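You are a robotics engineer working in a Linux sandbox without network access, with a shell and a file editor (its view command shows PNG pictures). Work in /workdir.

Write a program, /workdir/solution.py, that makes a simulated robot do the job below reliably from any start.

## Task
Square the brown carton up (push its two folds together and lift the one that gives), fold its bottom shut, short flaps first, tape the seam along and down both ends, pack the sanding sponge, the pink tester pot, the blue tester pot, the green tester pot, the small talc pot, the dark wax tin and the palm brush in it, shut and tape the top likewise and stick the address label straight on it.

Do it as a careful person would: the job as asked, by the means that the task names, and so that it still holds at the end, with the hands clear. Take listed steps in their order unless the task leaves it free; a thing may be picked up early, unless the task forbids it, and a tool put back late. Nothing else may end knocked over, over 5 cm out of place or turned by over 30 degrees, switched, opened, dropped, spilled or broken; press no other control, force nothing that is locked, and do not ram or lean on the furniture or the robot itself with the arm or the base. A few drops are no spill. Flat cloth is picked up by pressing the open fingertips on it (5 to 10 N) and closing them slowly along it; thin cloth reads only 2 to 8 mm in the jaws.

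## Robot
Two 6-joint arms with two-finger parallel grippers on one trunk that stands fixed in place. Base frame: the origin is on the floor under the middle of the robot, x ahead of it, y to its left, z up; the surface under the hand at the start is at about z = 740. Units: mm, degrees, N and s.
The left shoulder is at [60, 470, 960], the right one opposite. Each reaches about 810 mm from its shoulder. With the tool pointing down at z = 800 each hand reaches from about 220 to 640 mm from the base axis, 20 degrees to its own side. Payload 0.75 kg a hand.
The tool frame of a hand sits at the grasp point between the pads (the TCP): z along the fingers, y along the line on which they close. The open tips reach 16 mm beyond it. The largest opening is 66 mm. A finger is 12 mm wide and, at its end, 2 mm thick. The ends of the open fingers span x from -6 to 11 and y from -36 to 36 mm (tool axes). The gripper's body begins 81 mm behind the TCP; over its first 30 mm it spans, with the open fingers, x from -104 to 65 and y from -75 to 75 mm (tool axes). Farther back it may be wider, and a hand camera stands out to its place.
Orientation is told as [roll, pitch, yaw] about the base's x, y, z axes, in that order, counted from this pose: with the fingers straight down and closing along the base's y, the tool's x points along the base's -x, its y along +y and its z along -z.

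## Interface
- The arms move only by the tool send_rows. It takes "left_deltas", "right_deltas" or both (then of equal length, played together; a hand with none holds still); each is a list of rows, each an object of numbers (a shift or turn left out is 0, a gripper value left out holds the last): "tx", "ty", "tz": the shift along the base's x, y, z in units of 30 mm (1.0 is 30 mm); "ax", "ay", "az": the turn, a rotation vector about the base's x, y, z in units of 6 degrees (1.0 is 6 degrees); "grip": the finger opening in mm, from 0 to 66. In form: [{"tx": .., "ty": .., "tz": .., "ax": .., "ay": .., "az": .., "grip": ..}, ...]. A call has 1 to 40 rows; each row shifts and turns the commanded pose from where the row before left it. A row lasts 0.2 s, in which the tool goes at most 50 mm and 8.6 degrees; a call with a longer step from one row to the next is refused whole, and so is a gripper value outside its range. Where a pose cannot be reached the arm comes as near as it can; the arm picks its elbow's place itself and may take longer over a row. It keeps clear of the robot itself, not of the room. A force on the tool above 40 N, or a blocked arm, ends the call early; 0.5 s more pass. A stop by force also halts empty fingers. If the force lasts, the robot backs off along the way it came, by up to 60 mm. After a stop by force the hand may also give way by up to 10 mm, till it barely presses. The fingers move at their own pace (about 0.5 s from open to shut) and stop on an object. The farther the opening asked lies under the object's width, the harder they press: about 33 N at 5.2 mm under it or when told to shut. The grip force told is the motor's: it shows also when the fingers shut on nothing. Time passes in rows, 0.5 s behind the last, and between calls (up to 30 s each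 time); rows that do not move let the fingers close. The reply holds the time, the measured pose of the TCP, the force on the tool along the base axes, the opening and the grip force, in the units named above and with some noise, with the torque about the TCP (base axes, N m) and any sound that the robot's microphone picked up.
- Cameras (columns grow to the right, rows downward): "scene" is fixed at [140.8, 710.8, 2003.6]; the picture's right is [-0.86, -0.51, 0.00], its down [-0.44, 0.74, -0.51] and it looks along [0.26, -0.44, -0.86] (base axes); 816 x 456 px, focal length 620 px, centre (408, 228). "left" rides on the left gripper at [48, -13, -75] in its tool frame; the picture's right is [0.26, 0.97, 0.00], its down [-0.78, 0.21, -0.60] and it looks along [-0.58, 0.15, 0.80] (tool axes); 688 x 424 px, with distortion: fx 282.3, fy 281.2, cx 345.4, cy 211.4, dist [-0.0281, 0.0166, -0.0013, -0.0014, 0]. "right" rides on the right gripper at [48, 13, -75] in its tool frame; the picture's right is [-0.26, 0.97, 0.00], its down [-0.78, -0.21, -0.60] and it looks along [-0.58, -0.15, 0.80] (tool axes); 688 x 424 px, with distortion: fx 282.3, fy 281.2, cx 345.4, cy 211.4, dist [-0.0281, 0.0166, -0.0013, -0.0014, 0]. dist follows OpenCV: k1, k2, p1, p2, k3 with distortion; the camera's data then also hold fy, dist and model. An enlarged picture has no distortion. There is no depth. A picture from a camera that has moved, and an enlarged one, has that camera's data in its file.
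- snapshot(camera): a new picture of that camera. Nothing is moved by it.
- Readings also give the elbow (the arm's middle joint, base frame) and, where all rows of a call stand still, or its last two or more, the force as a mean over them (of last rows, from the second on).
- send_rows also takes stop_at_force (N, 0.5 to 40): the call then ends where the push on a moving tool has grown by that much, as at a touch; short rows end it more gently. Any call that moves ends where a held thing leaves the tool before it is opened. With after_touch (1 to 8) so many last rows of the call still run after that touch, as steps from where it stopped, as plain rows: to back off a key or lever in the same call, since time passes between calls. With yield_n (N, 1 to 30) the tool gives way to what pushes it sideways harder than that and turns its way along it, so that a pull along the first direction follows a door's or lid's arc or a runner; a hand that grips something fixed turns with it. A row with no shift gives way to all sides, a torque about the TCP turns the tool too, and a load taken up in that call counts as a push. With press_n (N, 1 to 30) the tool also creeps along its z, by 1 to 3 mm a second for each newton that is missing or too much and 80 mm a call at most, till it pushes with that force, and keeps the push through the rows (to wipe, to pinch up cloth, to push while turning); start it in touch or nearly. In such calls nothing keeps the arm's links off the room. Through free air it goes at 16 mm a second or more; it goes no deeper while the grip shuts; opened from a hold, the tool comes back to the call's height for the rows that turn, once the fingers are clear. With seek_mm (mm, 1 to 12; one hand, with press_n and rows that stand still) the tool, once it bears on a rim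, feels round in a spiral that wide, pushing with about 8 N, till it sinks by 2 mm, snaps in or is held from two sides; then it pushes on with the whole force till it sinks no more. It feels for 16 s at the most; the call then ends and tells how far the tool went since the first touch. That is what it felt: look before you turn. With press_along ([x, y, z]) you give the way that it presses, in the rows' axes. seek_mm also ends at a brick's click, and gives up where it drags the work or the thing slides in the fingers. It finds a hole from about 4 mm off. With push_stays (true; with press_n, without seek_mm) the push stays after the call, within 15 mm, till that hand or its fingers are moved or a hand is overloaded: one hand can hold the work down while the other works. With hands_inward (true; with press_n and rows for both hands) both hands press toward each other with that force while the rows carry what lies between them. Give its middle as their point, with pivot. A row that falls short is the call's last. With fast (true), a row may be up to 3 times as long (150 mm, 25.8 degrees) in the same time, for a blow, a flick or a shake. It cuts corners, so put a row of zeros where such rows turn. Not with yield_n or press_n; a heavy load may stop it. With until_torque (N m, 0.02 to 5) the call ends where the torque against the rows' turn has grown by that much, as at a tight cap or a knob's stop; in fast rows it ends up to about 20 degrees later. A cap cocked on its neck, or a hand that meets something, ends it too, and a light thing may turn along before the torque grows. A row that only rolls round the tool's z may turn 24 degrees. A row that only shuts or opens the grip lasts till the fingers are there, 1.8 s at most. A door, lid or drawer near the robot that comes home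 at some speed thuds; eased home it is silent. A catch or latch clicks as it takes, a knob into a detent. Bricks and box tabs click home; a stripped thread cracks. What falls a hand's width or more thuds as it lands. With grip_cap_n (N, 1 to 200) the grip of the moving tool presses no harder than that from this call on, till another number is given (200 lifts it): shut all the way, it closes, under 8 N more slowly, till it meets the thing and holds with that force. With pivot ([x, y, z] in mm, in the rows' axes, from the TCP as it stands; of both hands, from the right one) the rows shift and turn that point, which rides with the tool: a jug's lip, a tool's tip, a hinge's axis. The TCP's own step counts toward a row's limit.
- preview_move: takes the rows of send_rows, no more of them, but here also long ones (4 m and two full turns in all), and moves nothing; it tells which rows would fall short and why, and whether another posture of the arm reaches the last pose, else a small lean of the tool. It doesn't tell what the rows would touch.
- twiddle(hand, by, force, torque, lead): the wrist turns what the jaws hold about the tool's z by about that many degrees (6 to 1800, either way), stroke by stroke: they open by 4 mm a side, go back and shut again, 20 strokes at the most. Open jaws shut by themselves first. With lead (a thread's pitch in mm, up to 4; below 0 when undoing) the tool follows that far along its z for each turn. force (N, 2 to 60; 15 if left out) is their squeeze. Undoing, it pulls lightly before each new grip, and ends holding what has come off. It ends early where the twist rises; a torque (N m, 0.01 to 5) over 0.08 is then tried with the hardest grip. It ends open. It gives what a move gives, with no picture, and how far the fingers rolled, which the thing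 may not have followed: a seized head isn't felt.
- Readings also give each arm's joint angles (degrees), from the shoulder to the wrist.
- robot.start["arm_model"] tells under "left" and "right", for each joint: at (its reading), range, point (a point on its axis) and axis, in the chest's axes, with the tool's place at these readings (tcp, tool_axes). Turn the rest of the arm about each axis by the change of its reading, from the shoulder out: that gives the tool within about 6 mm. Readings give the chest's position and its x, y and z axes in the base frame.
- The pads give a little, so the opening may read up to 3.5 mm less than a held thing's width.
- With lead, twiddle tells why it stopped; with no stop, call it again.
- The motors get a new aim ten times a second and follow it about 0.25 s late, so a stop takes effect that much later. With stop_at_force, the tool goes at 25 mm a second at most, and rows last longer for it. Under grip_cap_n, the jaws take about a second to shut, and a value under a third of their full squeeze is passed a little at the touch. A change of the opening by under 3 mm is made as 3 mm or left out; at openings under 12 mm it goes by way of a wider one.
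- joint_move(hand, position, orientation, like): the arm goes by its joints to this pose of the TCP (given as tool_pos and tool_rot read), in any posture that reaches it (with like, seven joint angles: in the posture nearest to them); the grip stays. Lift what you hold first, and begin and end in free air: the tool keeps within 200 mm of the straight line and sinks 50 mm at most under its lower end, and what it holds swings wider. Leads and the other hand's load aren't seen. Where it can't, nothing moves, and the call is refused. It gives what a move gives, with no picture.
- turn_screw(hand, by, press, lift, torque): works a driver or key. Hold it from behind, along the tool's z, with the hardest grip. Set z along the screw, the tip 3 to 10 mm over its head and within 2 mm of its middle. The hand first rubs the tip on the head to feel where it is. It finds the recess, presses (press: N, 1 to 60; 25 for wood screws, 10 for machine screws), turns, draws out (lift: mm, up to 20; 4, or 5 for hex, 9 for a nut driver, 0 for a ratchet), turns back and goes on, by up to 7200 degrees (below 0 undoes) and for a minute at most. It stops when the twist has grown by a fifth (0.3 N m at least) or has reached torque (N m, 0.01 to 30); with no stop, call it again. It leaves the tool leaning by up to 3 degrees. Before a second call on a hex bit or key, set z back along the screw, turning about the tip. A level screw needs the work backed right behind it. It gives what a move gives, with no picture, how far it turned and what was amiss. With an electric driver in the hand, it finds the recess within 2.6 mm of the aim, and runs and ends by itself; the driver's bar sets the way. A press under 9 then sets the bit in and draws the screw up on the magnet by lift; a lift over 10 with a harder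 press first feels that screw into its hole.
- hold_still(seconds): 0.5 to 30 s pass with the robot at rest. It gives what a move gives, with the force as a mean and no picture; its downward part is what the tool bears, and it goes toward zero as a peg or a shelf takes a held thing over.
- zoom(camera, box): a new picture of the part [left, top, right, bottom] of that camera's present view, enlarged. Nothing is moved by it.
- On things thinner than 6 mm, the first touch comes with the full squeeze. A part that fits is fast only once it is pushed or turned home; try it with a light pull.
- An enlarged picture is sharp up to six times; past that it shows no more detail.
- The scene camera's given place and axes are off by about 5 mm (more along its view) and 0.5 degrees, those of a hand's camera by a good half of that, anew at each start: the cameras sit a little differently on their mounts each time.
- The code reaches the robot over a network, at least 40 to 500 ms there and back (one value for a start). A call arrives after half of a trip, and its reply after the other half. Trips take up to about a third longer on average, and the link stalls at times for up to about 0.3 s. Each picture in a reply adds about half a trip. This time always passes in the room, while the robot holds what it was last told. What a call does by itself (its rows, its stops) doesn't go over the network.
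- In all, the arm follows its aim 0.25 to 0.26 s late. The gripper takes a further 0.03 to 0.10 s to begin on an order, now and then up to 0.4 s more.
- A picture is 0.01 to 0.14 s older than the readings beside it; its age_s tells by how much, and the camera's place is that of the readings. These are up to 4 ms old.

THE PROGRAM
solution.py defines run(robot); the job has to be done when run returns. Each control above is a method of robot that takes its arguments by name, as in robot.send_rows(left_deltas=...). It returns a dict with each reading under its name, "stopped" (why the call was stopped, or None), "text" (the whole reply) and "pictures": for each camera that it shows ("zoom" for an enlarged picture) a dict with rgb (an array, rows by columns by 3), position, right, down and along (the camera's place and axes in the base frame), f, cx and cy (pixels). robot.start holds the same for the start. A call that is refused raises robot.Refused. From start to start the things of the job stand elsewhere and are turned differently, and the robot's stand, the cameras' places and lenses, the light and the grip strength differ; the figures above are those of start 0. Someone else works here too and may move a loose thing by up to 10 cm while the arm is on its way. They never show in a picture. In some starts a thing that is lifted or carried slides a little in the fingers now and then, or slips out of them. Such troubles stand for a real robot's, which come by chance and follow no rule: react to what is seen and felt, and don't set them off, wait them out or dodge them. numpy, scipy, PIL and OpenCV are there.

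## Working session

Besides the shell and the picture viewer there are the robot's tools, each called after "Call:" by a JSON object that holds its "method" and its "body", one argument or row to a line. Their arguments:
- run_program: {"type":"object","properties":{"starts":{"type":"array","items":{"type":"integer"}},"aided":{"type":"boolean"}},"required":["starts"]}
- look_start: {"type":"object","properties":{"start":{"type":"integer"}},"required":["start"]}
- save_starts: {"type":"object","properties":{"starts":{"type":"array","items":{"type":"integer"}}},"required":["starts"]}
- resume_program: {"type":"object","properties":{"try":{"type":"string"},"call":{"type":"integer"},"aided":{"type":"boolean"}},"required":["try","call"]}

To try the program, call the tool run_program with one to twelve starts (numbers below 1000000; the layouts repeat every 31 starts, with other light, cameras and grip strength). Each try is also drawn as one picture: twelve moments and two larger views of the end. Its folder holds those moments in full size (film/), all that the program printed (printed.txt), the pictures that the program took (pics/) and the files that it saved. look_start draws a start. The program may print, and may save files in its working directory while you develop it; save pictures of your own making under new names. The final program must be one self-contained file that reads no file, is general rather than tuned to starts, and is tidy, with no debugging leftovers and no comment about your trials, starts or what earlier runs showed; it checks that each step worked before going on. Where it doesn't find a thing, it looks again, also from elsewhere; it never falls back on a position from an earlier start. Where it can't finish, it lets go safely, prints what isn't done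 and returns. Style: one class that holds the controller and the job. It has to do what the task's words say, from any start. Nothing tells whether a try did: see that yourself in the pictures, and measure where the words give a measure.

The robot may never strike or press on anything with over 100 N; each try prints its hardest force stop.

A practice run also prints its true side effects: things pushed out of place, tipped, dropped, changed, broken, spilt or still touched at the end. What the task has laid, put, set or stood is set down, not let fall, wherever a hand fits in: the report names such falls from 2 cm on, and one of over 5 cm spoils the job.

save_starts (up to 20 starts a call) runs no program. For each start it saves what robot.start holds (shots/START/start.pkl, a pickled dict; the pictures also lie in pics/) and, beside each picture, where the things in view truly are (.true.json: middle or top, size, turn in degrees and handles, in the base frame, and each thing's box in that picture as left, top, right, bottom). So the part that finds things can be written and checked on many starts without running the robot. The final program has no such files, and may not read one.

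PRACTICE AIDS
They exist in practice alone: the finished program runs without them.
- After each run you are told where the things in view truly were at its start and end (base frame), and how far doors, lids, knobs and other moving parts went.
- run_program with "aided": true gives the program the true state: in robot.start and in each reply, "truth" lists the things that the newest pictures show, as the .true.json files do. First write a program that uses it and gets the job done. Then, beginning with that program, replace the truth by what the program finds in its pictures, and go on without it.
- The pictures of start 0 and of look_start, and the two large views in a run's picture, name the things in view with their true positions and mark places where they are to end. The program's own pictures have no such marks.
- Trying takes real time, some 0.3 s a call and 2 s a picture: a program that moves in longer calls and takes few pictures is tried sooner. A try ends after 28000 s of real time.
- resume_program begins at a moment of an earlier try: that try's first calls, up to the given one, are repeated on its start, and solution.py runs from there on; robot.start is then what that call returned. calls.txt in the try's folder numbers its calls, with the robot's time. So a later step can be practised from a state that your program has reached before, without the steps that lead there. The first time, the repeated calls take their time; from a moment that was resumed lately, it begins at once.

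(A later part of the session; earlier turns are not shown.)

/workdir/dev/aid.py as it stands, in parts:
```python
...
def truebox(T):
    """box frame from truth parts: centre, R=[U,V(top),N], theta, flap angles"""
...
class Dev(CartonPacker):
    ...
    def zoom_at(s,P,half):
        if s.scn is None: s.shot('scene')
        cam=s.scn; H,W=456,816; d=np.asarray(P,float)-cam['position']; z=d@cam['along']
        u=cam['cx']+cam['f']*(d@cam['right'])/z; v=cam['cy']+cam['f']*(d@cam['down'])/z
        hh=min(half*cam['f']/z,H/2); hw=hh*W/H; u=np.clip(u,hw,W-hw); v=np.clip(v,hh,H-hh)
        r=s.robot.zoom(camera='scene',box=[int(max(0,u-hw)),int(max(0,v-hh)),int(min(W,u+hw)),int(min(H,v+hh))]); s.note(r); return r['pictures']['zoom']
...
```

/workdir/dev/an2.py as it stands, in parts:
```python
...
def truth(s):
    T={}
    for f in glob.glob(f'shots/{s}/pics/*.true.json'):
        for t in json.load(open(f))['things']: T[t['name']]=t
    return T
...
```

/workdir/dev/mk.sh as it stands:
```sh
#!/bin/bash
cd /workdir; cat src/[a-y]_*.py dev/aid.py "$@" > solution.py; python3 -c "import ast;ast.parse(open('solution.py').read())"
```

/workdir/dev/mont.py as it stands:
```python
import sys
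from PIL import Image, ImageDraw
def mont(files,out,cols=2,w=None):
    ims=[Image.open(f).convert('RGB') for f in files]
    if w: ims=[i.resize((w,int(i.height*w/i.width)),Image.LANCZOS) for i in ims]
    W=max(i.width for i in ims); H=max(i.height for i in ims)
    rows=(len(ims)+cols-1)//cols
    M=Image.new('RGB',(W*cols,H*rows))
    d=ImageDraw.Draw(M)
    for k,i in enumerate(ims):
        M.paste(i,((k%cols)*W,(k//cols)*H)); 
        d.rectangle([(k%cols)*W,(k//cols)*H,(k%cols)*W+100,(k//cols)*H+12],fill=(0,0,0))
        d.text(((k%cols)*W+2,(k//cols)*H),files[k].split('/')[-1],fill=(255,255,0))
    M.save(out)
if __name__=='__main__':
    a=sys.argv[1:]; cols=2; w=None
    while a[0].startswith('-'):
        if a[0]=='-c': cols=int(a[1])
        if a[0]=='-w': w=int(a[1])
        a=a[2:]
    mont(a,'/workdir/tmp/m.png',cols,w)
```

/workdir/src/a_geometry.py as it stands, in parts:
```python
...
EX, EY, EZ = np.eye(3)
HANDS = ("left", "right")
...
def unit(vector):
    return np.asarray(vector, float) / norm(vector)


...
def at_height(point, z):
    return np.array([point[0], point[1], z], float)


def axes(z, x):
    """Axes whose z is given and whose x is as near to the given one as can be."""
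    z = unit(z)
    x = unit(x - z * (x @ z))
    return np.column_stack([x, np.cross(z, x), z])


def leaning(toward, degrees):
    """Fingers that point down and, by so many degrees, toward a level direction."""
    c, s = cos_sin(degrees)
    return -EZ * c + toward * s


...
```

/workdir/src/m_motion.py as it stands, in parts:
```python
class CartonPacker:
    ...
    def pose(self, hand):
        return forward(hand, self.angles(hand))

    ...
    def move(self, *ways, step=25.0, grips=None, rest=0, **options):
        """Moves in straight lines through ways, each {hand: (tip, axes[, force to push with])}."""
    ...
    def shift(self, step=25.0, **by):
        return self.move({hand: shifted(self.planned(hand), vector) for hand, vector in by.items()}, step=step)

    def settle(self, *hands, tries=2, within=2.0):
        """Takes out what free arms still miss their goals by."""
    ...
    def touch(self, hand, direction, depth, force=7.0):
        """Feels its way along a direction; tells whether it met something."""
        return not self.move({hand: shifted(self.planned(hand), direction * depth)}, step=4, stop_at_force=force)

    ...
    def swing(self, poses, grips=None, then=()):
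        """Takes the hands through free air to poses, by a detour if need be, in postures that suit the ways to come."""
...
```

Call:
{"method": "run_program", "body": {
  "starts": [9,14],
  "aided": true
}}

```text
start 9: the program ran to its end; ended at 172 s after 117 calls; force stops 0; side effects: kit carton left bottom is still touched; kit carton right bottom is still touched; kit carton front bottom is still touched; picture: runs/039_start9/film.png
truly, at the start (base frame, mm): brown carton middle [427.0, 141.0, 742.0], turned -87.0 degrees; sanding sponge middle [427.0, 377.0, 752.0], turned 69.0 degrees; brown carton inside top [377.0, 139.0, 828.0], turned -87.0 degrees; pink tester pot middle [332.0, 340.0, 762.0], turned -96.0 degrees; blue tester pot middle [435.0, 478.0, 762.0], turned 137.0 degrees; green tester pot middle [331.0, 558.0, 762.0], turned 155.0 degrees; small talc pot middle [517.0, 519.0, 762.0], turned -69.0 degrees; dark wax tin middle [302.0, 414.0, 753.0], turned -56.0 degrees; palm brush middle [270.0, 278.0, 761.0], turned 70.0 degrees; address label middle [518.0, -369.0, 815.0], turned -87.0 degrees; brown carton back bottom flap middle [337.0, -34.0, 752.0], turned to 0.0 degrees (shut 90.0, open 0.0); brown carton front bottom flap middle [328.0, 136.0, 742.0], turned to 0.0 degrees (shut 90.0, open 0.0); brown carton left bottom flap middle [330.0, 171.0, 749.0], turned to 0.0 degrees (shut 90.0, open 0.0); brown carton back wall middle [436.0, -28.0, 752.0], turned to 178.0 degrees (shut 90.0, open 0.0); brown carton left wall middle [425.0, 176.0, 749.0], turned to 2.0 degrees (shut 90.0, open 0.0); brown carton back top flap middle [534.0, -23.0, 752.0], turned to 0.0 degrees (shut 90.0, open 0.0)
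truly, at the end (base frame, mm): brown carton middle [350.0, -115.0, 911.0], turned -16.0 degrees; sanding sponge middle [429.0, 385.0, 752.0], turned 67.0 degrees; brown carton inside top [359.0, -27.0, 957.0], turned -16.0 degrees; pink tester pot middle [332.0, 340.0, 762.0], turned -96.0 degrees; blue tester pot middle [435.0, 478.0, 762.0], turned 137.0 degrees; green tester pot middle [331.0, 558.0, 762.0], turned 155.0 degrees; small talc pot middle [517.0, 519.0, 762.0], turned -69.0 degrees; dark wax tin middle [302.0, 414.0, 753.0], turned -56.0 degrees; palm brush middle [270.0, 278.0, 761.0], turned 70.0 degrees; brown carton right bottom flap middle [508.0, -103.0, 1059.0], turned to 6.7 degrees (shut 90.0, open 0.0); brown carton left wall middle [317.0, -51.0, 894.0], turned to 34.8 degrees (shut 90.0, open 0.0); brown carton left bottom flap middle [290.0, -46.0, 985.0], turned to 5.6 degrees (shut 90.0, open 0.0); brown carton back bottom flap middle [476.0, -41.0, 1047.0], turned to -4.2 degrees (shut 90.0, open 0.0); brown carton front bottom flap middle [317.0, -126.0, 1000.0], turned to -28.8 degrees (shut 90.0, open 0.0); brown carton right wall middle [538.0, -116.0, 970.0], turned to 34.8 degrees (shut 90.0, open 0.0); brown carton back wall middle [505.0, -53.0, 954.0], turned to 145.2 degrees (shut 90.0, open 0.0)
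truly, parts that move: brown carton back bottom flap turns from 90 (shut) to 0 (open) degrees: 0 at the start, -12.3 to 0 on the way, -4.2 at the end; brown carton front bottom flap turns from 90 (shut) to 0 (open) degrees: 0 at the start, -37.6 to 2.4 on the way, -28.8 at the end; brown carton left bottom flap turns from 90 (shut) to 0 (open) degrees: 0 at the start, -17.9 to 21.9 on the way, 5.6 at the end; brown carton back wall turns from 90 (shut) to 0 (open) degrees: 178 at the start, 45 to 178 on the way, 145.2 at the end; brown carton left wall turns from 90 (shut) to 0 (open) degrees: 2 at the start, 2 to 135 on the way, 34.8 at the end; brown carton back top flap turns from 90 (shut) to 0 (open) degrees: 0 at the start, 0 to 0 on the way, 0 at the end; brown carton left top flap turns from 90 (shut) to 0 (open) degrees: -0 at the start, -0 to -0 on the way, -0 at the end; brown carton right bottom flap turns from 90 (shut) to 0 (open) degrees: -0 at the start, -25.5 to 18.1 on the way, 6.7 at the end
aw -88 V- tilt 1 th 89 fb1 bb-0 lb-6 rb15 
 >> carried [403. -17. 881.] yaw -37 V- tilt 0 th 90 fb-1 bb-0 lb-2 rb13 
 >> ready [403. -17. 881.] yaw -37 V- tilt 0 th 90 fb-1 bb-0 lb-2 rb13 
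 >> 10 [411. -23. 881.] yaw -37 V- tilt 0 th 82 fb-1 bb-0 lb2 rb13 
 >> 30 [410. -18. 881.] yaw -37 V- tilt 0 th 69 fb-2 bb-3 lb11 rb15 
 >> 50 [426. -12. 882.] yaw -31 V- tilt 0 th 54 fb-7 bb-8 lb15 rb17 
 >> 70 [428. -14. 881.] yaw -31 V- tilt 0 th 50 fb-12 bb-10 lb21 rb17 
 >> 90 [435. -21. 881.] yaw -31 V- tilt 0 th 41 fb-17 bb-10 lb21 rb14 
 >> 102 [426. -22. 881.] yaw -26 V- tilt 0 th 31 fb-31 bb-9 lb13 rb11 
 >> down [422. -20. 881.] yaw -24 V- tilt 1 th 27 fb-36 bb-9 lb14 rb11 
 t 139.3 l [409.7  88.7 934.5] err [ 1.2  1.1 -0.8] F [-0.9, 2.8, 3.6] gap 66.0 r [449.6 -74.7 938.8] err [12.4 -7.4 10.9] F [1.7, -9.8, 20.3] gap 0.0
 >> ('lock', 22) [422. -26. 881.] yaw -24 V- tilt 1 th 23 fb-36 bb-9 lb15 rb11 
 >> ('lock', 30) [422. -33. 881.] yaw -24 V- tilt 2 th 17 fb-38 bb-10 lb20 rb10 
 >> ('lock', 36) [421. -39. 880.] yaw -24 V- tilt 4 th 11 fb-36 bb-12 lb22 rb12 
 >> up [411. -41. 880.] yaw -18 V- tilt 5 th 6 fb-36 bb-12 lb18 rb12 
 >> gripped [411. -40. 881.] yaw -18 V- tilt 4 th 7 fb-37 bb-11 lb10 rb11 
 t 147.4 l [388.1  59.4 977.6] err [-0.1 -1.3 -3.9] F [6.1, -13.8, 1.1] gap 0.0 r [443.4 -66.5 936.7] err [6.3 0.8 8.7] F [2.5, -6.3, 18.9] gap 0.0
 >> near [357. -75. 905.] yaw -29 V- tilt 5 th 27 fb-28 bb-8 lb7 rb10 
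 >> 0 [362. -78. 909.] yaw -24 V- tilt 7 th 24 fb-27 bb-8 lb8 rb9 
 >> 20 [366. -69. 904.] yaw -19 V- tilt 6 th 20 fb-28 bb-8 lb8 rb9 
 >> 45 [374. -60. 891.] yaw -16 V- tilt 4 th 18 fb-28 bb-8 lb10 rb9 
 >> 70 [386. -53. 882.] yaw -15 V- tilt 2 th 14 fb-27 bb-8 lb6 rb9 
 >> 90 [395. -46. 882.] yaw -15 V- tilt 0 th 14 fb-30 bb-7 lb6 rb8 
 >> pressed [395. -45. 881.] yaw -15 V- tilt 1 th 13 fb-31 bb-6 lb5 rb6 
 t 162.8 l [387.9  60.3 981.7] err [-0.3 -0.4  0.1] F [2.3, -4.8, -1.4] gap 0.0 r [412.8 -63.5 957.6] err [-9.3 11.2 17.2] F [-4.8, -2.1, 20.7] gap 0.0
 >> opened [396. -46. 881.] yaw -15 V- tilt 3 th 10 fb-31 bb-6 lb16 rb7 
 >> 55 [396. -47. 881.] yaw -15 V- tilt 4 th 9 fb-31 bb-7 lb9 rb7 
 >> 72 [396. -47. 881.] yaw -15 V- tilt 4 th 9 fb-31 bb-7 lb8 rb7 
 >> 90 [396. -47. 880.] yaw -15 V- tilt 4 th 9 fb-31 bb-6 lb7 rb7 
 >> shut [427. -84. 932.] yaw -16 V- tilt 18 th 35 fb-29 bb-4 lb6 rb7 
 t 172.2 l [354.1  19.2 931.1] err [-2.2  1.4 -8.4] F [0.6, -1.6, 3.2] gap 65.7 r [ 417.5 -122.3 1021.6] err [-4.8  2.5  1.2] F [2.3, 0.3, -5.4] gap 0.0

start 14: the program ran to its end; ended at 197 s after 118 calls; force stops 0; side effects: none; picture: runs/039_start14/film.png
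truly, at the start (base frame, mm): brown carton middle [447.0, 155.0, 742.0], turned -90.0 degrees; sanding sponge middle [585.0, 355.0, 752.0], turned -87.0 degrees; brown carton inside top [397.0, 155.0, 828.0], turned -90.0 degrees; pink tester pot middle [331.0, 361.0, 762.0], turned -149.0 degrees; blue tester pot middle [501.0, 307.0, 762.0], turned -77.0 degrees; green tester pot middle [588.0, 443.0, 762.0], turned -101.0 degrees; small talc pot middle [295.0, 520.0, 762.0], turned 83.0 degrees; dark wax tin middle [504.0, 530.0, 753.0], turned 87.0 degrees; palm brush middle [416.0, 526.0, 761.0], turned -65.0 degrees; address label middle [522.0, -360.0, 815.0], turned -90.0 degrees; brown carton back bottom flap middle [348.0, -15.0, 752.0], turned to 0.0 degrees (shut 90.0, open 0.0); brown carton back wall middle [447.0, -15.0, 752.0], turned to 178.0 degrees (shut 90.0, open 0.0); brown carton front bottom flap middle [348.0, 155.0, 742.0], turned to 0.0 degrees (shut 90.0, open 0.0); brown carton left bottom flap middle [352.0, 190.0, 749.0], turned to 0.0 degrees (shut 90.0, open 0.0); brown carton left wall middle [447.0, 190.0, 749.0], turned to 2.0 degrees (shut 90.0, open 0.0); brown carton back top flap middle [546.0, -15.0, 752.0], turned to 0.0 degrees (shut 90.0, open 0.0)
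truly, at the end (base frame, mm): brown carton middle [443.0, 185.0, 742.0], turned -95.0 degrees; sanding sponge middle [585.0, 355.0, 752.0], turned -87.0 degrees; brown carton inside top [393.0, 189.0, 828.0], turned -95.0 degrees; pink tester pot middle [331.0, 361.0, 762.0], turned -149.0 degrees; blue tester pot middle [502.0, 335.0, 762.0], turned -85.0 degrees; green tester pot middle [588.0, 443.0, 762.0], turned -101.0 degrees; small talc pot middle [295.0, 520.0, 762.0], turned 83.0 degrees; dark wax tin middle [504.0, 530.0, 753.0], turned 87.0 degrees; palm brush middle [416.0, 526.0, 761.0], turned -65.0 degrees; address label middle [522.0, -360.0, 815.0], turned -90.0 degrees; brown carton left wall middle [445.0, 220.0, 749.0], turned to 2.0 degrees (shut 90.0, open 0.0); brown carton left bottom flap middle [351.0, 228.0, 749.0], turned to -0.0 degrees (shut 90.0, open 0.0); brown carton left top flap middle [540.0, 213.0, 749.0], turned to 0.0 degrees (shut 90.0, open 0.0); brown carton front bottom flap middle [344.0, 193.0, 742.0], turned to 0.2 degrees (shut 90.0, open 0.0); brown carton front top flap middle [541.0, 178.0, 742.0], turned to 0.2 degrees (shut 90.0, open 0.0); brown carton back wall middle [429.0, 16.0, 752.0], turned to 178.0 degrees (shut 90.0, open 0.0)
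truly, parts that move: brown carton back bottom flap turns from 90 (shut) to 0 (open) degrees: 0 at the start, 0 to 0.1 on the way, 0.1 at the end; brown carton back wall turns from 90 (shut) to 0 (open) degrees: 178 at the start, 178 to 178 on the way, 178 at the end; brown carton front bottom flap turns from 90 (shut) to 0 (open) degrees: 0 at the start, 0 to 0.2 on the way, 0.2 at the end; brown carton left bottom flap turns from 90 (shut) to 0 (open) degrees: 0 at the start, 0 to 0 on the way, -0 at the end; brown carton left wall turns from 90 (shut) to 0 (open) degrees: 2 at the start, 2 to 2 on the way, 2 at the end; brown carton back top flap turns from 90 (shut) to 0 (open) degrees: 0 at the start, 0 to 0.1 on the way, 0.1 at the end; brown carton left top flap turns from 90 (shut) to 0 (open) degrees: -0 at the start, -0 to -0 on the way, 0 at the end; brown carton front top flap turns from 90 (shut) to 0 (open) degrees: 0.2 at the start, 0.2 to 0.2 on the way, 0.2 at the end
] yaw -95 N+ tilt 0 th 2 ft0 bb0 lt0 
 >> 10 [436. 101. 747.] yaw -95 N+ tilt 0 th 2 ft0 bb0 lt0 
 >> 30 [436. 101. 747.] yaw -95 N+ tilt 0 th 2 ft0 bb0 lt0 
  !! limit right [ 58.7  54.   17.  -11.1  97.6 150.1]
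 >> 50 [436. 101. 748.] yaw -95 N+ tilt 0 th 2 ft0 bb0 bt0 lt0 
  !! limit right [ 58.9  54.6  17.  -11.2  97.  150.4]
 >> 70 [436. 101. 748.] yaw -95 N+ tilt 0 th 2 ft0 bb0 bt0 lt0 
  !! limit right [ 59.4  56.5  17.  -11.2  95.1 151.3]
 >> 90 [436. 101. 748.] yaw -95 N+ tilt 0 th 2 ft0 bb0 bt0 lt0 
  !! limit right [ 59.6  58.5  17.  -11.2  93.3 151.8]
 >> 102 [436. 101. 748.] yaw -95 N+ tilt 0 th 2 ft0 bb0 bt0 lt0 
 >> down [436. 101. 748.] yaw -95 N+ tilt 0 th 2 ft0 bb0 bt0 lt0 
 t 153.7 l [527.1 152.3 927.2] err [-0.   1.1 -8.2] F [6.8, -3.7, 1.6] gap 66.0 r [410.7  42.8 925.9] err [ 0.5 -1.  -1.6] F [-4.6, -9.0, -2.8] gap 0.0
 >> ('lock', 22) [436. 101. 748.] yaw -95 N+ tilt 0 th 2 ft0 bb0 bt0 lt0 
 >> ('lock', 30) [436. 101. 748.] yaw -95 N+ tilt 0 th 2 ft0 bb0 bt0 lt0 
 >> ('lock', 36) [436. 101. 748.] yaw -95 N+ tilt 0 th 2 ft0 bb0 bt0 lt0 
 >> up [436. 101. 748.] yaw -95 N+ tilt 0 th 2 ft0 bb0 bt0 lt0 
 >> gripped [436. 101. 748.] yaw -95 N+ tilt 0 th 2 ft0 bb0 bt0 lt0 
 t 164.6 l [493.9 153.3 982.5] err [ 0.4 -0.9  0.9] F [-6.8, 4.2, -1.3] gap 0.0 r [409.8  44.3 926.4] err [-0.4  0.6 -1.2] F [-0.3, 0.2, 0.2] gap 0.0
  !! limit right [ 59.5  57.   17.  -11.2  94.7 151.5]
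 >> near [436. 101. 747.] yaw -95 N+ tilt 0 th 2 fb0 ft0 bb0 lt0 
 >> 0 [436. 101. 748.] yaw -95 N+ tilt 0 th 2 ft0 bb0 bt0 lt0 
 >> 20 [436. 101. 748.] yaw -95 N+ tilt 0 th 2 ft0 bb0 bt0 lt0 
 >> 45 [436. 101. 747.] yaw -95 N+ tilt 0 th 2 fb0 ft0 bb0 lt0 
 >> 70 [436. 101. 748.] yaw -95 N+ tilt 0 th 2 ft0 bb0 bt0 lt0 
 >> 90 [436. 101. 748.] yaw -95 N+ tilt 0 th 2 ft0 bb0 bt0 lt0 
 >> pressed [436. 101. 748.] yaw -95 N+ tilt 0 th 2 fb0 bb0 bt0 lt0 
 t 184.2 l [495.5 153.  982.8] err [ 2.  -1.2  1.2] F [0.5, 0.2, 1.8] gap 0.0 r [394.9  50.  933.4] err [-1.7 -3.8 -7.1] F [-0.3, 0.6, 1.9] gap 0.0
 >> opened [436. 101. 748.] yaw -95 N+ tilt 0 th 2 ft0 bb0 bt0 lt0 
 >> 55 [436. 101. 748.] yaw -95 N+ tilt 0 th 2 ft0 bb0 bt0 lt0 
 >> 72 [436. 101. 748.] yaw -95 N+ tilt 0 th 2 bb0 bt0 lb-0 lt0 
 >> 90 [436. 101. 748.] yaw -95 N+ tilt 0 th 2 bb0 bt0 lb-0 lt0 
 >> shut [436. 101. 747.] yaw -95 N+ tilt 0 th 2 fb0 ft0 lb-0 lt0 
 t 196.0 l [439.8 160.4 929.4] err [ -0.4   1.8 -10.1] F [1.2, -0.6, 2.9] gap 66.0 r [ 355.1   26.5 1021.6] err [ 0.8 -0.6  1.2] F [6.4, 10.9, 0.3] gap 0.0
```

```bash
cd /workdir; head -15 runs/039_start9/printed.txt | cut -c1-200; head -14 runs/039_start14/printed.txt | cut -c1-200;  z=($(ls runs/039_start9/pics/*_zoom.png)); python3 dev/mont.py -c 3 -w 620 ${z[4]} ${z[5]} ${z[6]} ${z[7]} ${z[8]} ${z[9]} runs/039_start14/film/{02,03,04}*; ls runs/039_start14/film
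```

```text
12 t 16.8 l [392.1 265.  745.3] err [1.6 1.7 2.3] F [-4.3, 15.3, 2.8] gap 0.0 r [ 417.1 -153.4  746.6] err [ 4.8 -1.3  6.7] F [-3.1, -17.5, -1.4] gap 0.0
16 t 18.6 l [392.2 265.  745.4] err [1.7 1.7 2.4] F [-6.4, 18.2, 1.9] gap 0.0 r [ 418.2 -153.   746.9] err [ 5.9 -0.8  7. ] F [1.7, -16.7, -1.2] gap 0.0
20 t 20.5 l [392.9 264.8 745.3] err [2.3 1.5 2.3] F [-0.9, 20.4, 3.1] gap 0.0 r [ 418.6 -152.9  747.2] err [ 6.3 -0.7  7.3] F [4.4, -17.9, -2.4] gap 0.0
24 t 22.1 l [392.9 265.  745.2] err [2.3 1.7 2.2] F [-7.9, 26.8, 3.4] gap 0.0 r [ 418.8 -152.6  747.7] err [ 6.5 -0.4  7.8] F [0.8, -25.1, -3.3] gap 0.0
  !! stopped 23.4 stopped in row 3 (right hand): the arm was blocked (hand on something outside); the commanded pose is now the 
27 t 23.4 l [392.8 266.  744.8] err [0. 0. 0.] F [-1.6, 0.9, -0.8] gap 0.0 r [ 418.8 -153.3  747.7] err [0. 0. 0.] F [-2.0, -2.9, -0.5] gap 0.0
  !! stopped 25.9 stopped in row 10 (right hand): the arm was blocked (hand on something outside); the commanded pose is now the
30 t 25.9 l [393.1 265.2 745.2] err [0. 0. 0.] F [-0.3, 0.9, -1.6] gap 0.0 r [ 419.3 -153.2  747.4] err [0. 0. 0.] F [-2.5, -3.2, -0.4] gap 0.0
  !! stopped 28.4 stopped in row 10 (right hand): the arm was blocked (hand on something outside); the commanded pose is now the
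33 t 28.4 l [392.1 265.2 745.1] err [0. 0. 0.] F [-1.0, 0.5, -1.3] gap 0.0 r [ 419.9 -153.4  747.7] err [0. 0. 0.] F [-2.9, -3.2, -0.1] gap 0.0
 >> over [430.  34. 910.] yaw -78 N+ tilt 43 th 135 bb0 lb0 lt-0 rb-0 
 >> square [427.  12. 825.] yaw -80 N+ tilt 0 th 73 lb0 lt-0 rb-0 
 >> held [432.   4. 831.] yaw -81 N+ tilt 2 th 85 fb2 bb0 lb2 rb3 
 >> stood [348.   7. 881.] yaw -88 V- tilt 0 th 85 fb1 bb-0 lb-5 rb-9 
 >> held [344.  10. 881.] yaw -88 V- tilt 0 th 88 fb1 bb-0 lb-1 rb-5 
12 t 19.1 l [420.3 276.7 747.8] err [ 3.3 -2.3  4.9] F [-3.8, 11.1, 6.2] gap 0.0 r [ 416.5 -134.8  748. ] err [-0.5  2.2  7.4] F [-4.7, -16.0, -2.1] gap 0.0
16 t 21.0 l [420.6 274.6 748.6] err [ 3.6 -4.4  5.7] F [-1.0, 13.0, 7.1] gap 0.0 r [ 417.1 -134.1  749.4] err [0.1 2.9 8.8] F [-4.3, -18.0, -3.0] gap 0.0
20 t 23.0 l [421.1 273.7 748.9] err [ 4.1 -5.3  6. ] F [-0.3, 16.7, 8.4] gap 0.0 r [ 418.1 -133.3  749.9] err [1.1 3.7 9.3] F [1.5, -16.7, -0.6] gap 0.0
24 t 24.9 l [421.  272.7 749.3] err [ 4.  -6.3  6.4] F [-3.3, 19.2, 7.4] gap 0.0 r [ 418.3 -132.6  750.1] err [1.3 4.4 9.5] F [-0.4, -22.3, -3.0] gap 0.0
27 t 26.7 l [407.9 240.7 753.5] err [ -9.1 -38.3  10.6] F [-0.4, 6.6, 7.3] gap 0.0 r [393.1 -97.6 753.6] err [-23.9  39.4  13.1] F [-3.0, -12.2, -5.4] gap 0.0
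30 t 28.5 l [405.8 235.  754.2] err [-11.2 -44.   11.3] F [-0.1, 6.6, 7.4] gap 0.0 r [389.3 -92.2 755. ] err [-27.7  44.8  14.5] F [-2.7, -12.0, -6.0] gap 0.0
33 t 30.4 l [403.5 229.9 755.2] err [-13.5 -49.1  12.3] F [0.1, 6.7, 6.1] gap 0.0 r [384.9 -85.9 756. ] err [-32.1  51.1  15.4] F [-1.1, -10.7, -8.4] gap 0.0
 >> over [436.  94. 748.] yaw -95 N+ tilt 0 th 2 fb0 bb0 bt0 lb-0 
 >> square [436. 101. 741.] yaw -95 N+ tilt 3 th 2 fb0 ft0 lb-0 lt0 gun [460.0, -226.0, 769.0] y2.0 t0
 >> held [436. 101. 748.] yaw -95 N+ tilt 0 th 2 fb0 bb0 bt0 lb-0 
 >> stood [435. 101. 747.] yaw -95 N+ tilt 0 th 2 fb0 bb0 lb-0 gun [460.0, -226.0, 769.0] y2.0 t0
 >> held [436. 101. 748.] yaw -95 N+ tilt 0 th 2 bb0 bt0 lb-0 lt0 
  !! limit right [ 59.6  54.7  17.  -23.9 104.1  56.1]
 >> creased [436. 101. 748.] yaw -95 N+ tilt 0 th 2 bb0 bt0 lb-0 lt0 
00_0s.png
01_12s.png
02_30s.png
03_46s.png
04_62s.png
05_82s.png
06_95s.png
07_115s.png
08_134s.png
09_150s.png
10_180s.png
11_197s.png
```

View /workdir/tmp/m.png

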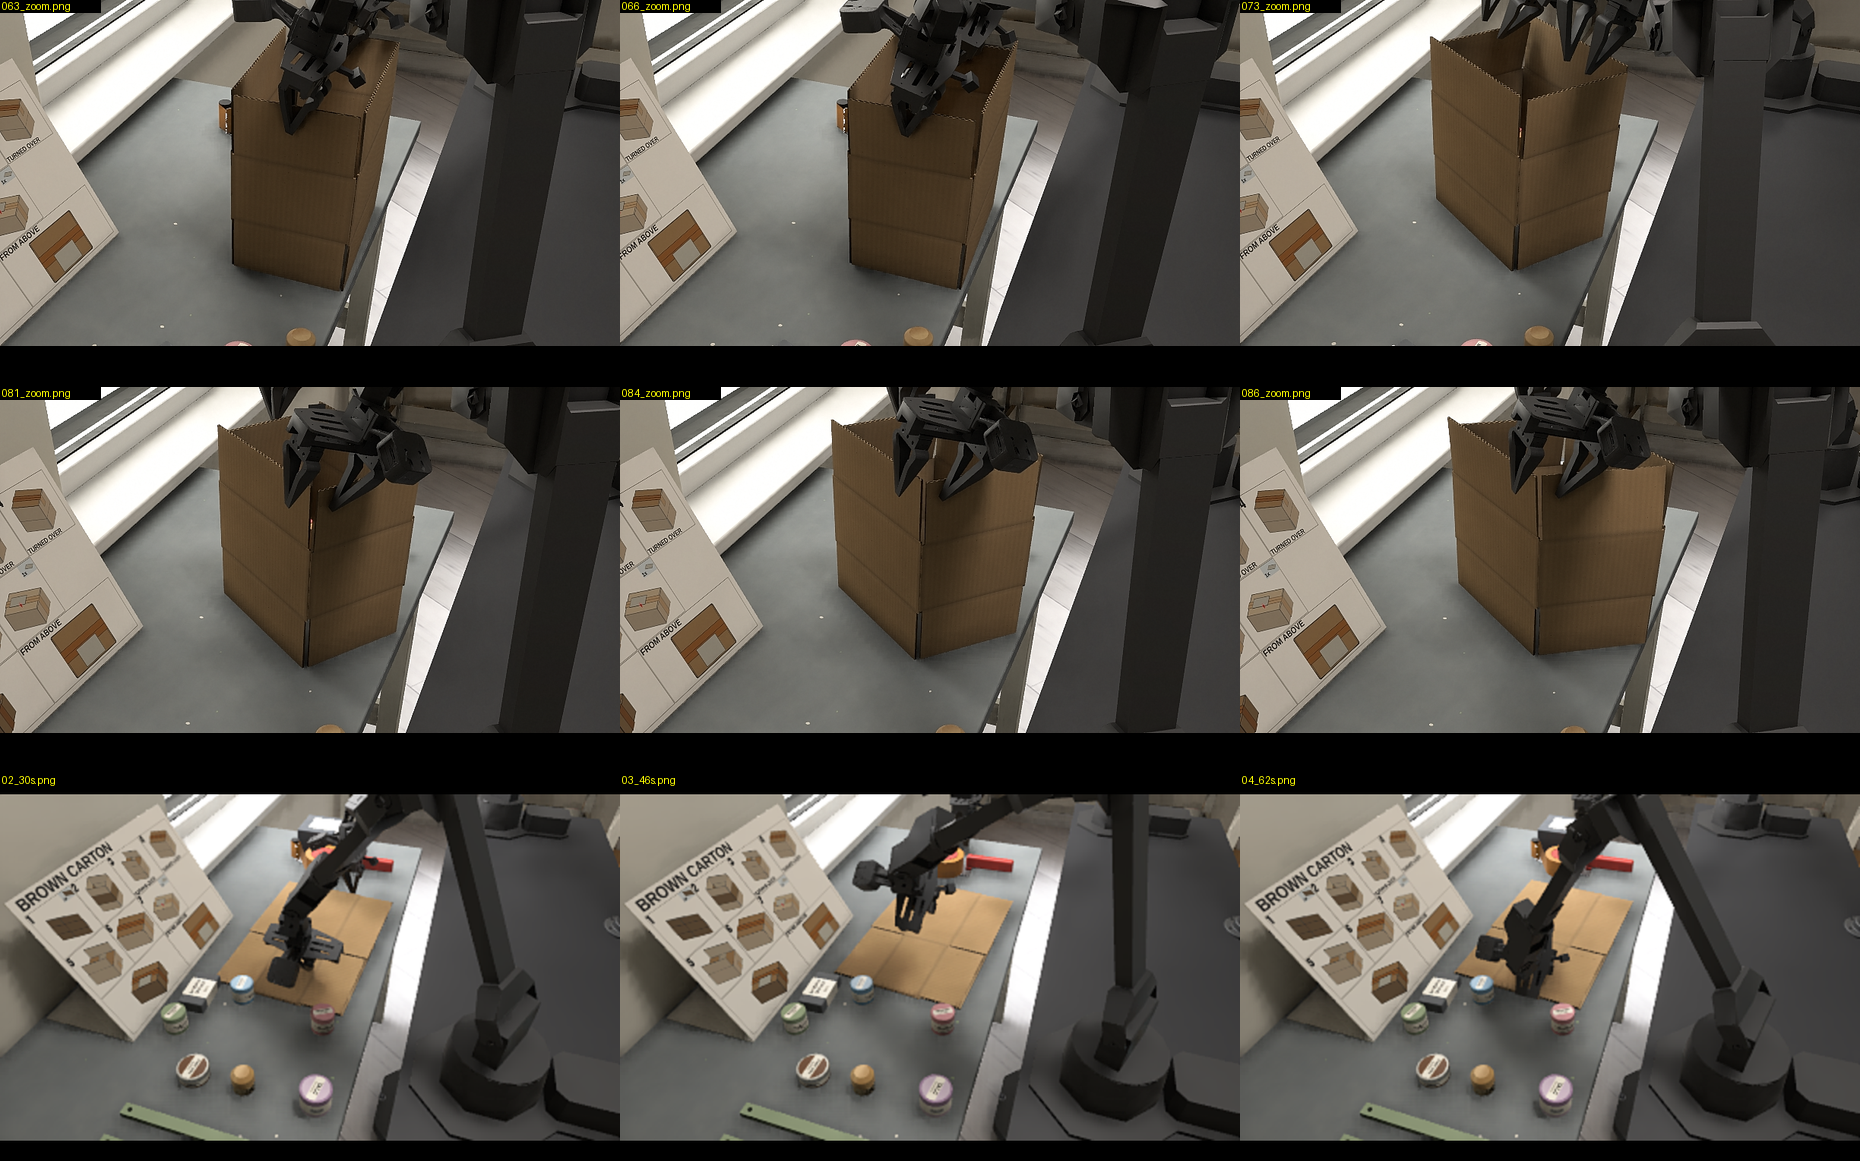

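```bash
cd /workdir; cut -c1-260 runs/018_start17/printed.txt; cut -c1-260 runs/017_start17/printed.txt | head -30; grep -n "blocked" runs/039_start9/calls.txt | head -3; sed -n 8,30p runs/039_start9/calls.txt | cut -c1-200
```

```text
('y', 30, 5, 0) z 757 740: d 401 z 758.1 742.9 | [-2.8, 2.6, -0.4] 
(array([318.2, 107.2, 740. ]), array([ 0.1, -1. ,  0. ])) 2.0
('y', 24, 5, 0) z 754 740: d 399 z 756.5 743.1 | [-2.9, 2.6, 2.9] 
(array([318.2, 114.2, 740. ]), array([ 0.1, -1. ,  0. ])) 2.0
('y', 30, 30, 6) z 761 746: d 390 z 763.9 756.9 | [-2.8, 2.9, 3.9] 
(array([316.1, 113. , 740. ]), array([ 0.1, -1. ,  0. ])) 2.0
('y', 30, 30, 8) z 762 746: d 382 z 764.7 759.5 | [-4.7, 3.2, 1.9] 
(array([315.1, 112. , 740. ]), array([ 0.1, -1. ,  0. ])) 2.0
('x+', 24, 5, 0) z 755 740: d 382 z 756.8 741.1 | [-3.1, 3.0, 0.7] 
(array([316.1, 118. , 740. ]), array([ 0.1, -1. ,  0. ])) 2.0
('x+', 17, 5, 0) z 742 740: d 420 z 742.5 740.5 | 10:2.0 13:7.6 [-4.9, 22.1, 10.9] 
(array([324.1,  97. , 740. ]), array([ 0.1, -1. ,  0. ])) 2.0
('x-', 17, 5, 0) z 744 740: d 413 z 745.3 740.4 | 10:2.0 13:2.0 16:2.0 19:7.9 [-8.5, 27.1, 5.1] 
(array([329. ,  78.9, 740. ]), array([ 0.1, -1. ,  0. ])) 2.0
('y', 30, 15, 0) z 745 756: d 376 z 751.6 757.8 | [-2.6, 4.7, 12.3] 
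(array([332.9,  54.7, 740. ]), array([ 0.2, -1. ,  0. ])) 2.0
Traceback (most recent call last):
  File "solution.py", line 222, in run
    c0=np.array(x.truth['brown carton']['centre']); c0[2]=740
                ~~~~~~~^^^^^^^^^^^^^^^^
KeyError: 'brown carton'
8 14.7 s send_rows
9 16.8 s send_rows
10 18.6 s send_rows
11 20.5 s send_rows
12 22.1 s send_rows
13 23.4 s send_rows
14 25.9 s send_rows
15 28.4 s send_rows
16 36.9 s send_rows
17 39.1 s send_rows
18 40.9 s send_rows
19 42.8 s send_rows
20 44.2 s send_rows
21 45.7 s send_rows
22 47.1 s send_rows
23 52.0 s send_rows
24 52.1 s zoom
25 57.7 s send_rows
26 59.0 s send_rows
27 61.0 s send_rows
28 61.2 s zoom
29 67.1 s send_rows
30 68.0 s send_rows
```

```bash
cd /workdir; python3 dev/lay.py
```

```text
(no output)
```

View /workdir/tmp/m.png

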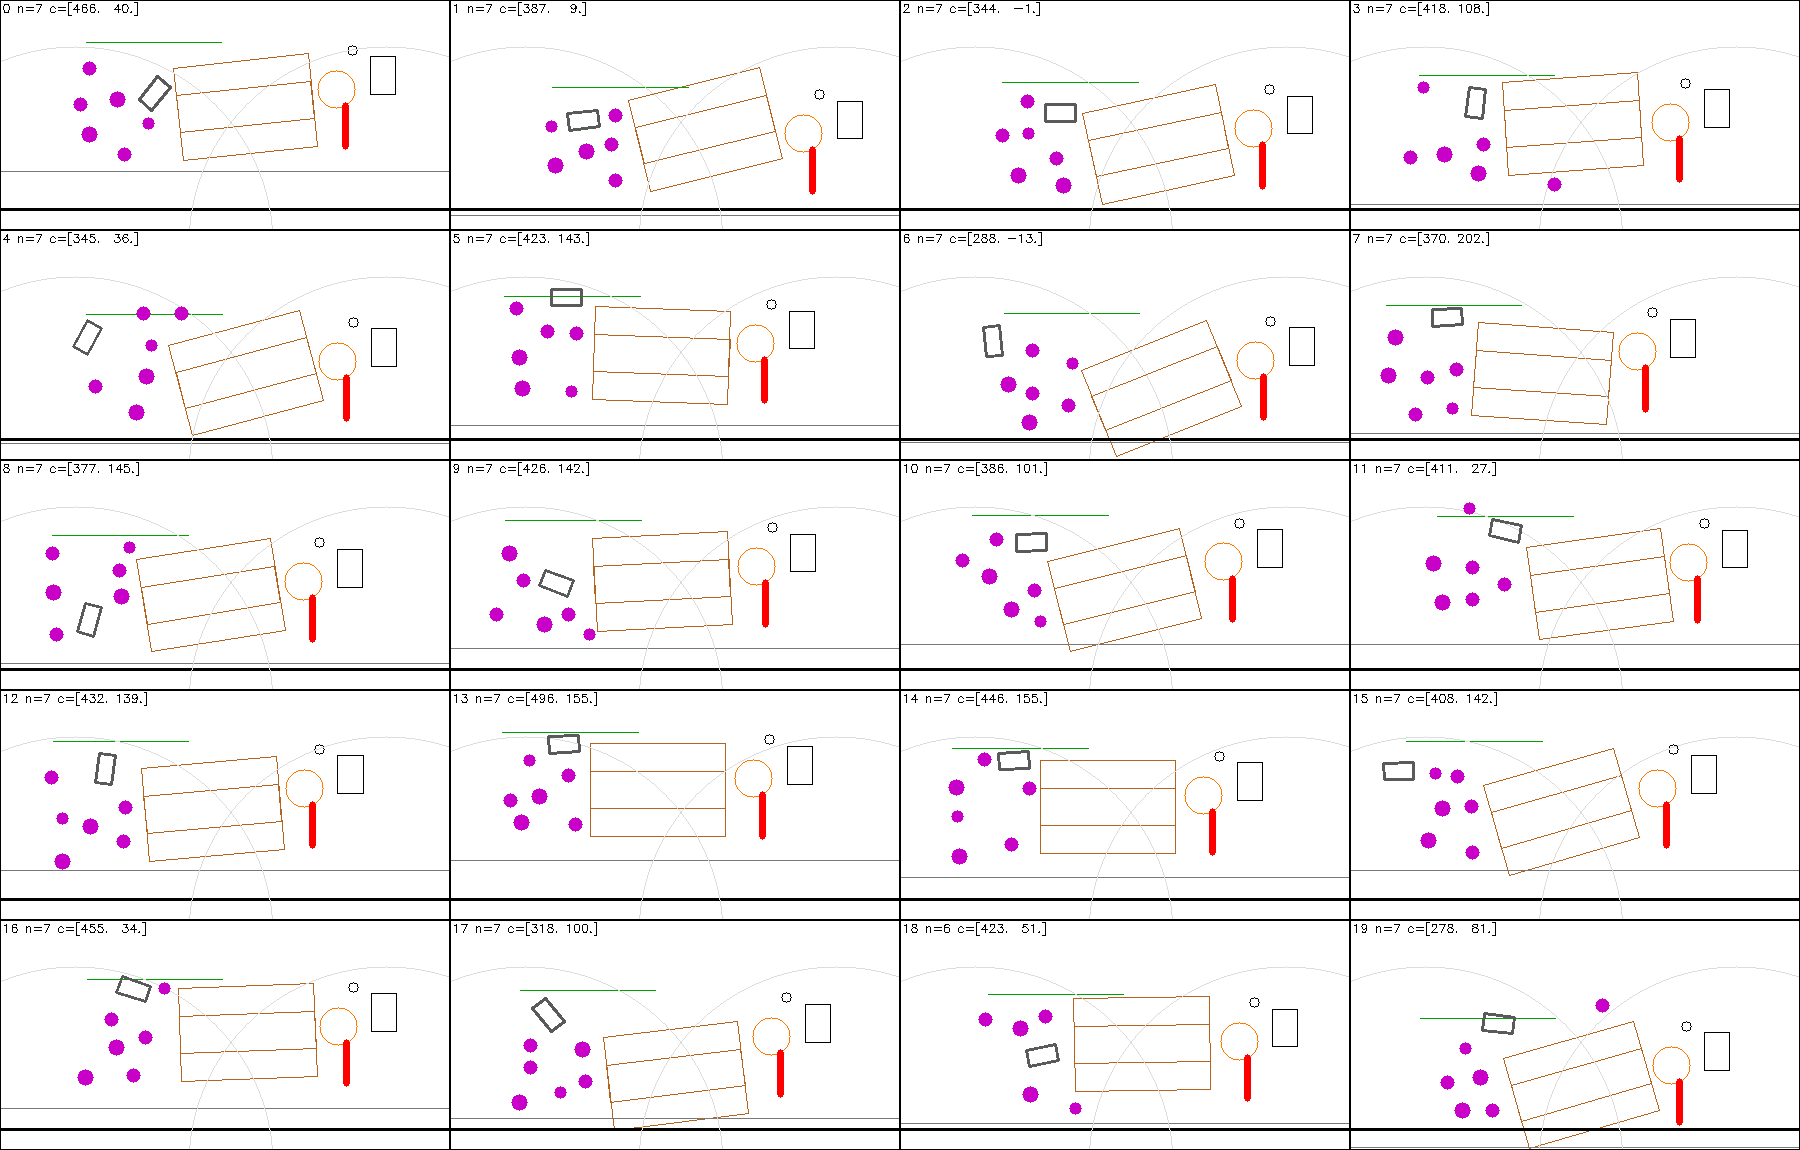

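```bash
cd /workdir; cat > dev/e.py <<'E'
CF=[('y',10,'y',10),('x',7,'y',10),('x',17,'y',5),('y',16,'y',10),('y',10,'y',16)]
def run(robot):
    x=Dev(robot,900); k=int(x.truth['brown carton']['centre'][0]); c=np.array(x.truth['brown carton']['centre']); x.c=c
    for j in range(len(CF)):
        cf=CF[(j+k)%len(CF)]
        x.zoom_at(x.c,260); p,R,th,_,_=truebox(x.fresh); u=unit(R[:,0]*[1,1,0]); v=np.cross(EZ,u); c=at_height(p-85*u,740); x.c=p
        fr=lambda m,t,d: axes(leaning(d,t),d if m=='x' else -v)
        F={'left':fr(cf[0],cf[1],u),'right':fr(cf[2],cf[3],-u)}; line=c-35*v
        S={'left':line-138*u,'right':line+308*u}
        x.swing({h:(S[h]+90*EZ,F[h]) for h in HANDS},dict.fromkeys(HANDS,0)); x.move({h:(S[h]+22*EZ,F[h]) for h in HANDS},step=15); x.settle(*HANDS); A={}
        for h,a in (('left',-124),('right',292)):
            x.touch(h,-EZ,40); A[h]=at_height(line+a*u,x.pose(h)[0][2])
        def push(f,h=0,dn=0): return {'left':(A['left'],F['left'],u*f-EZ*5),'right':(A['right']+EZ*h,F['right'],-u*f-EZ*dn)}
        x.move(push(0,0,3),push(8,0,3),step=8,rest=1)
        d=lambda:(x.pose('right')[0]-x.pose('left')[0])@u
        out=f"{cf} z {A['left'][2]:.0f} {A['right'][2]:.0f} d {d():.0f}:"
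        for f,h in ((12,15),(16,15),(20,15),(20,30),(20,45),(24,45),(28,45)):
            ok=x.move(push(f,h),step=8,rest=1); x.zoom_at(p,260); b=truebox(x.fresh); th=b[2] if b else -1
            out+=f" [{f},{h}] {th:.0f} z{x.pose('left')[0][2]-740:.0f}/{x.pose('right')[0][2]-740:.0f} d{d():.0f}"
            if th>4 or not ok or d()<395: break
        print(out)
        x.move(push(10,0,2),push(0,0,0),step=8); x.move({h:(S[h]*[1,1,0]+EZ*(A[h][2]+3),F[h]) for h in HANDS},step=8); x.shift(left=90*EZ,right=90*EZ)
E
dev/mk.sh dev/e.py
```

```text
(no output)
```

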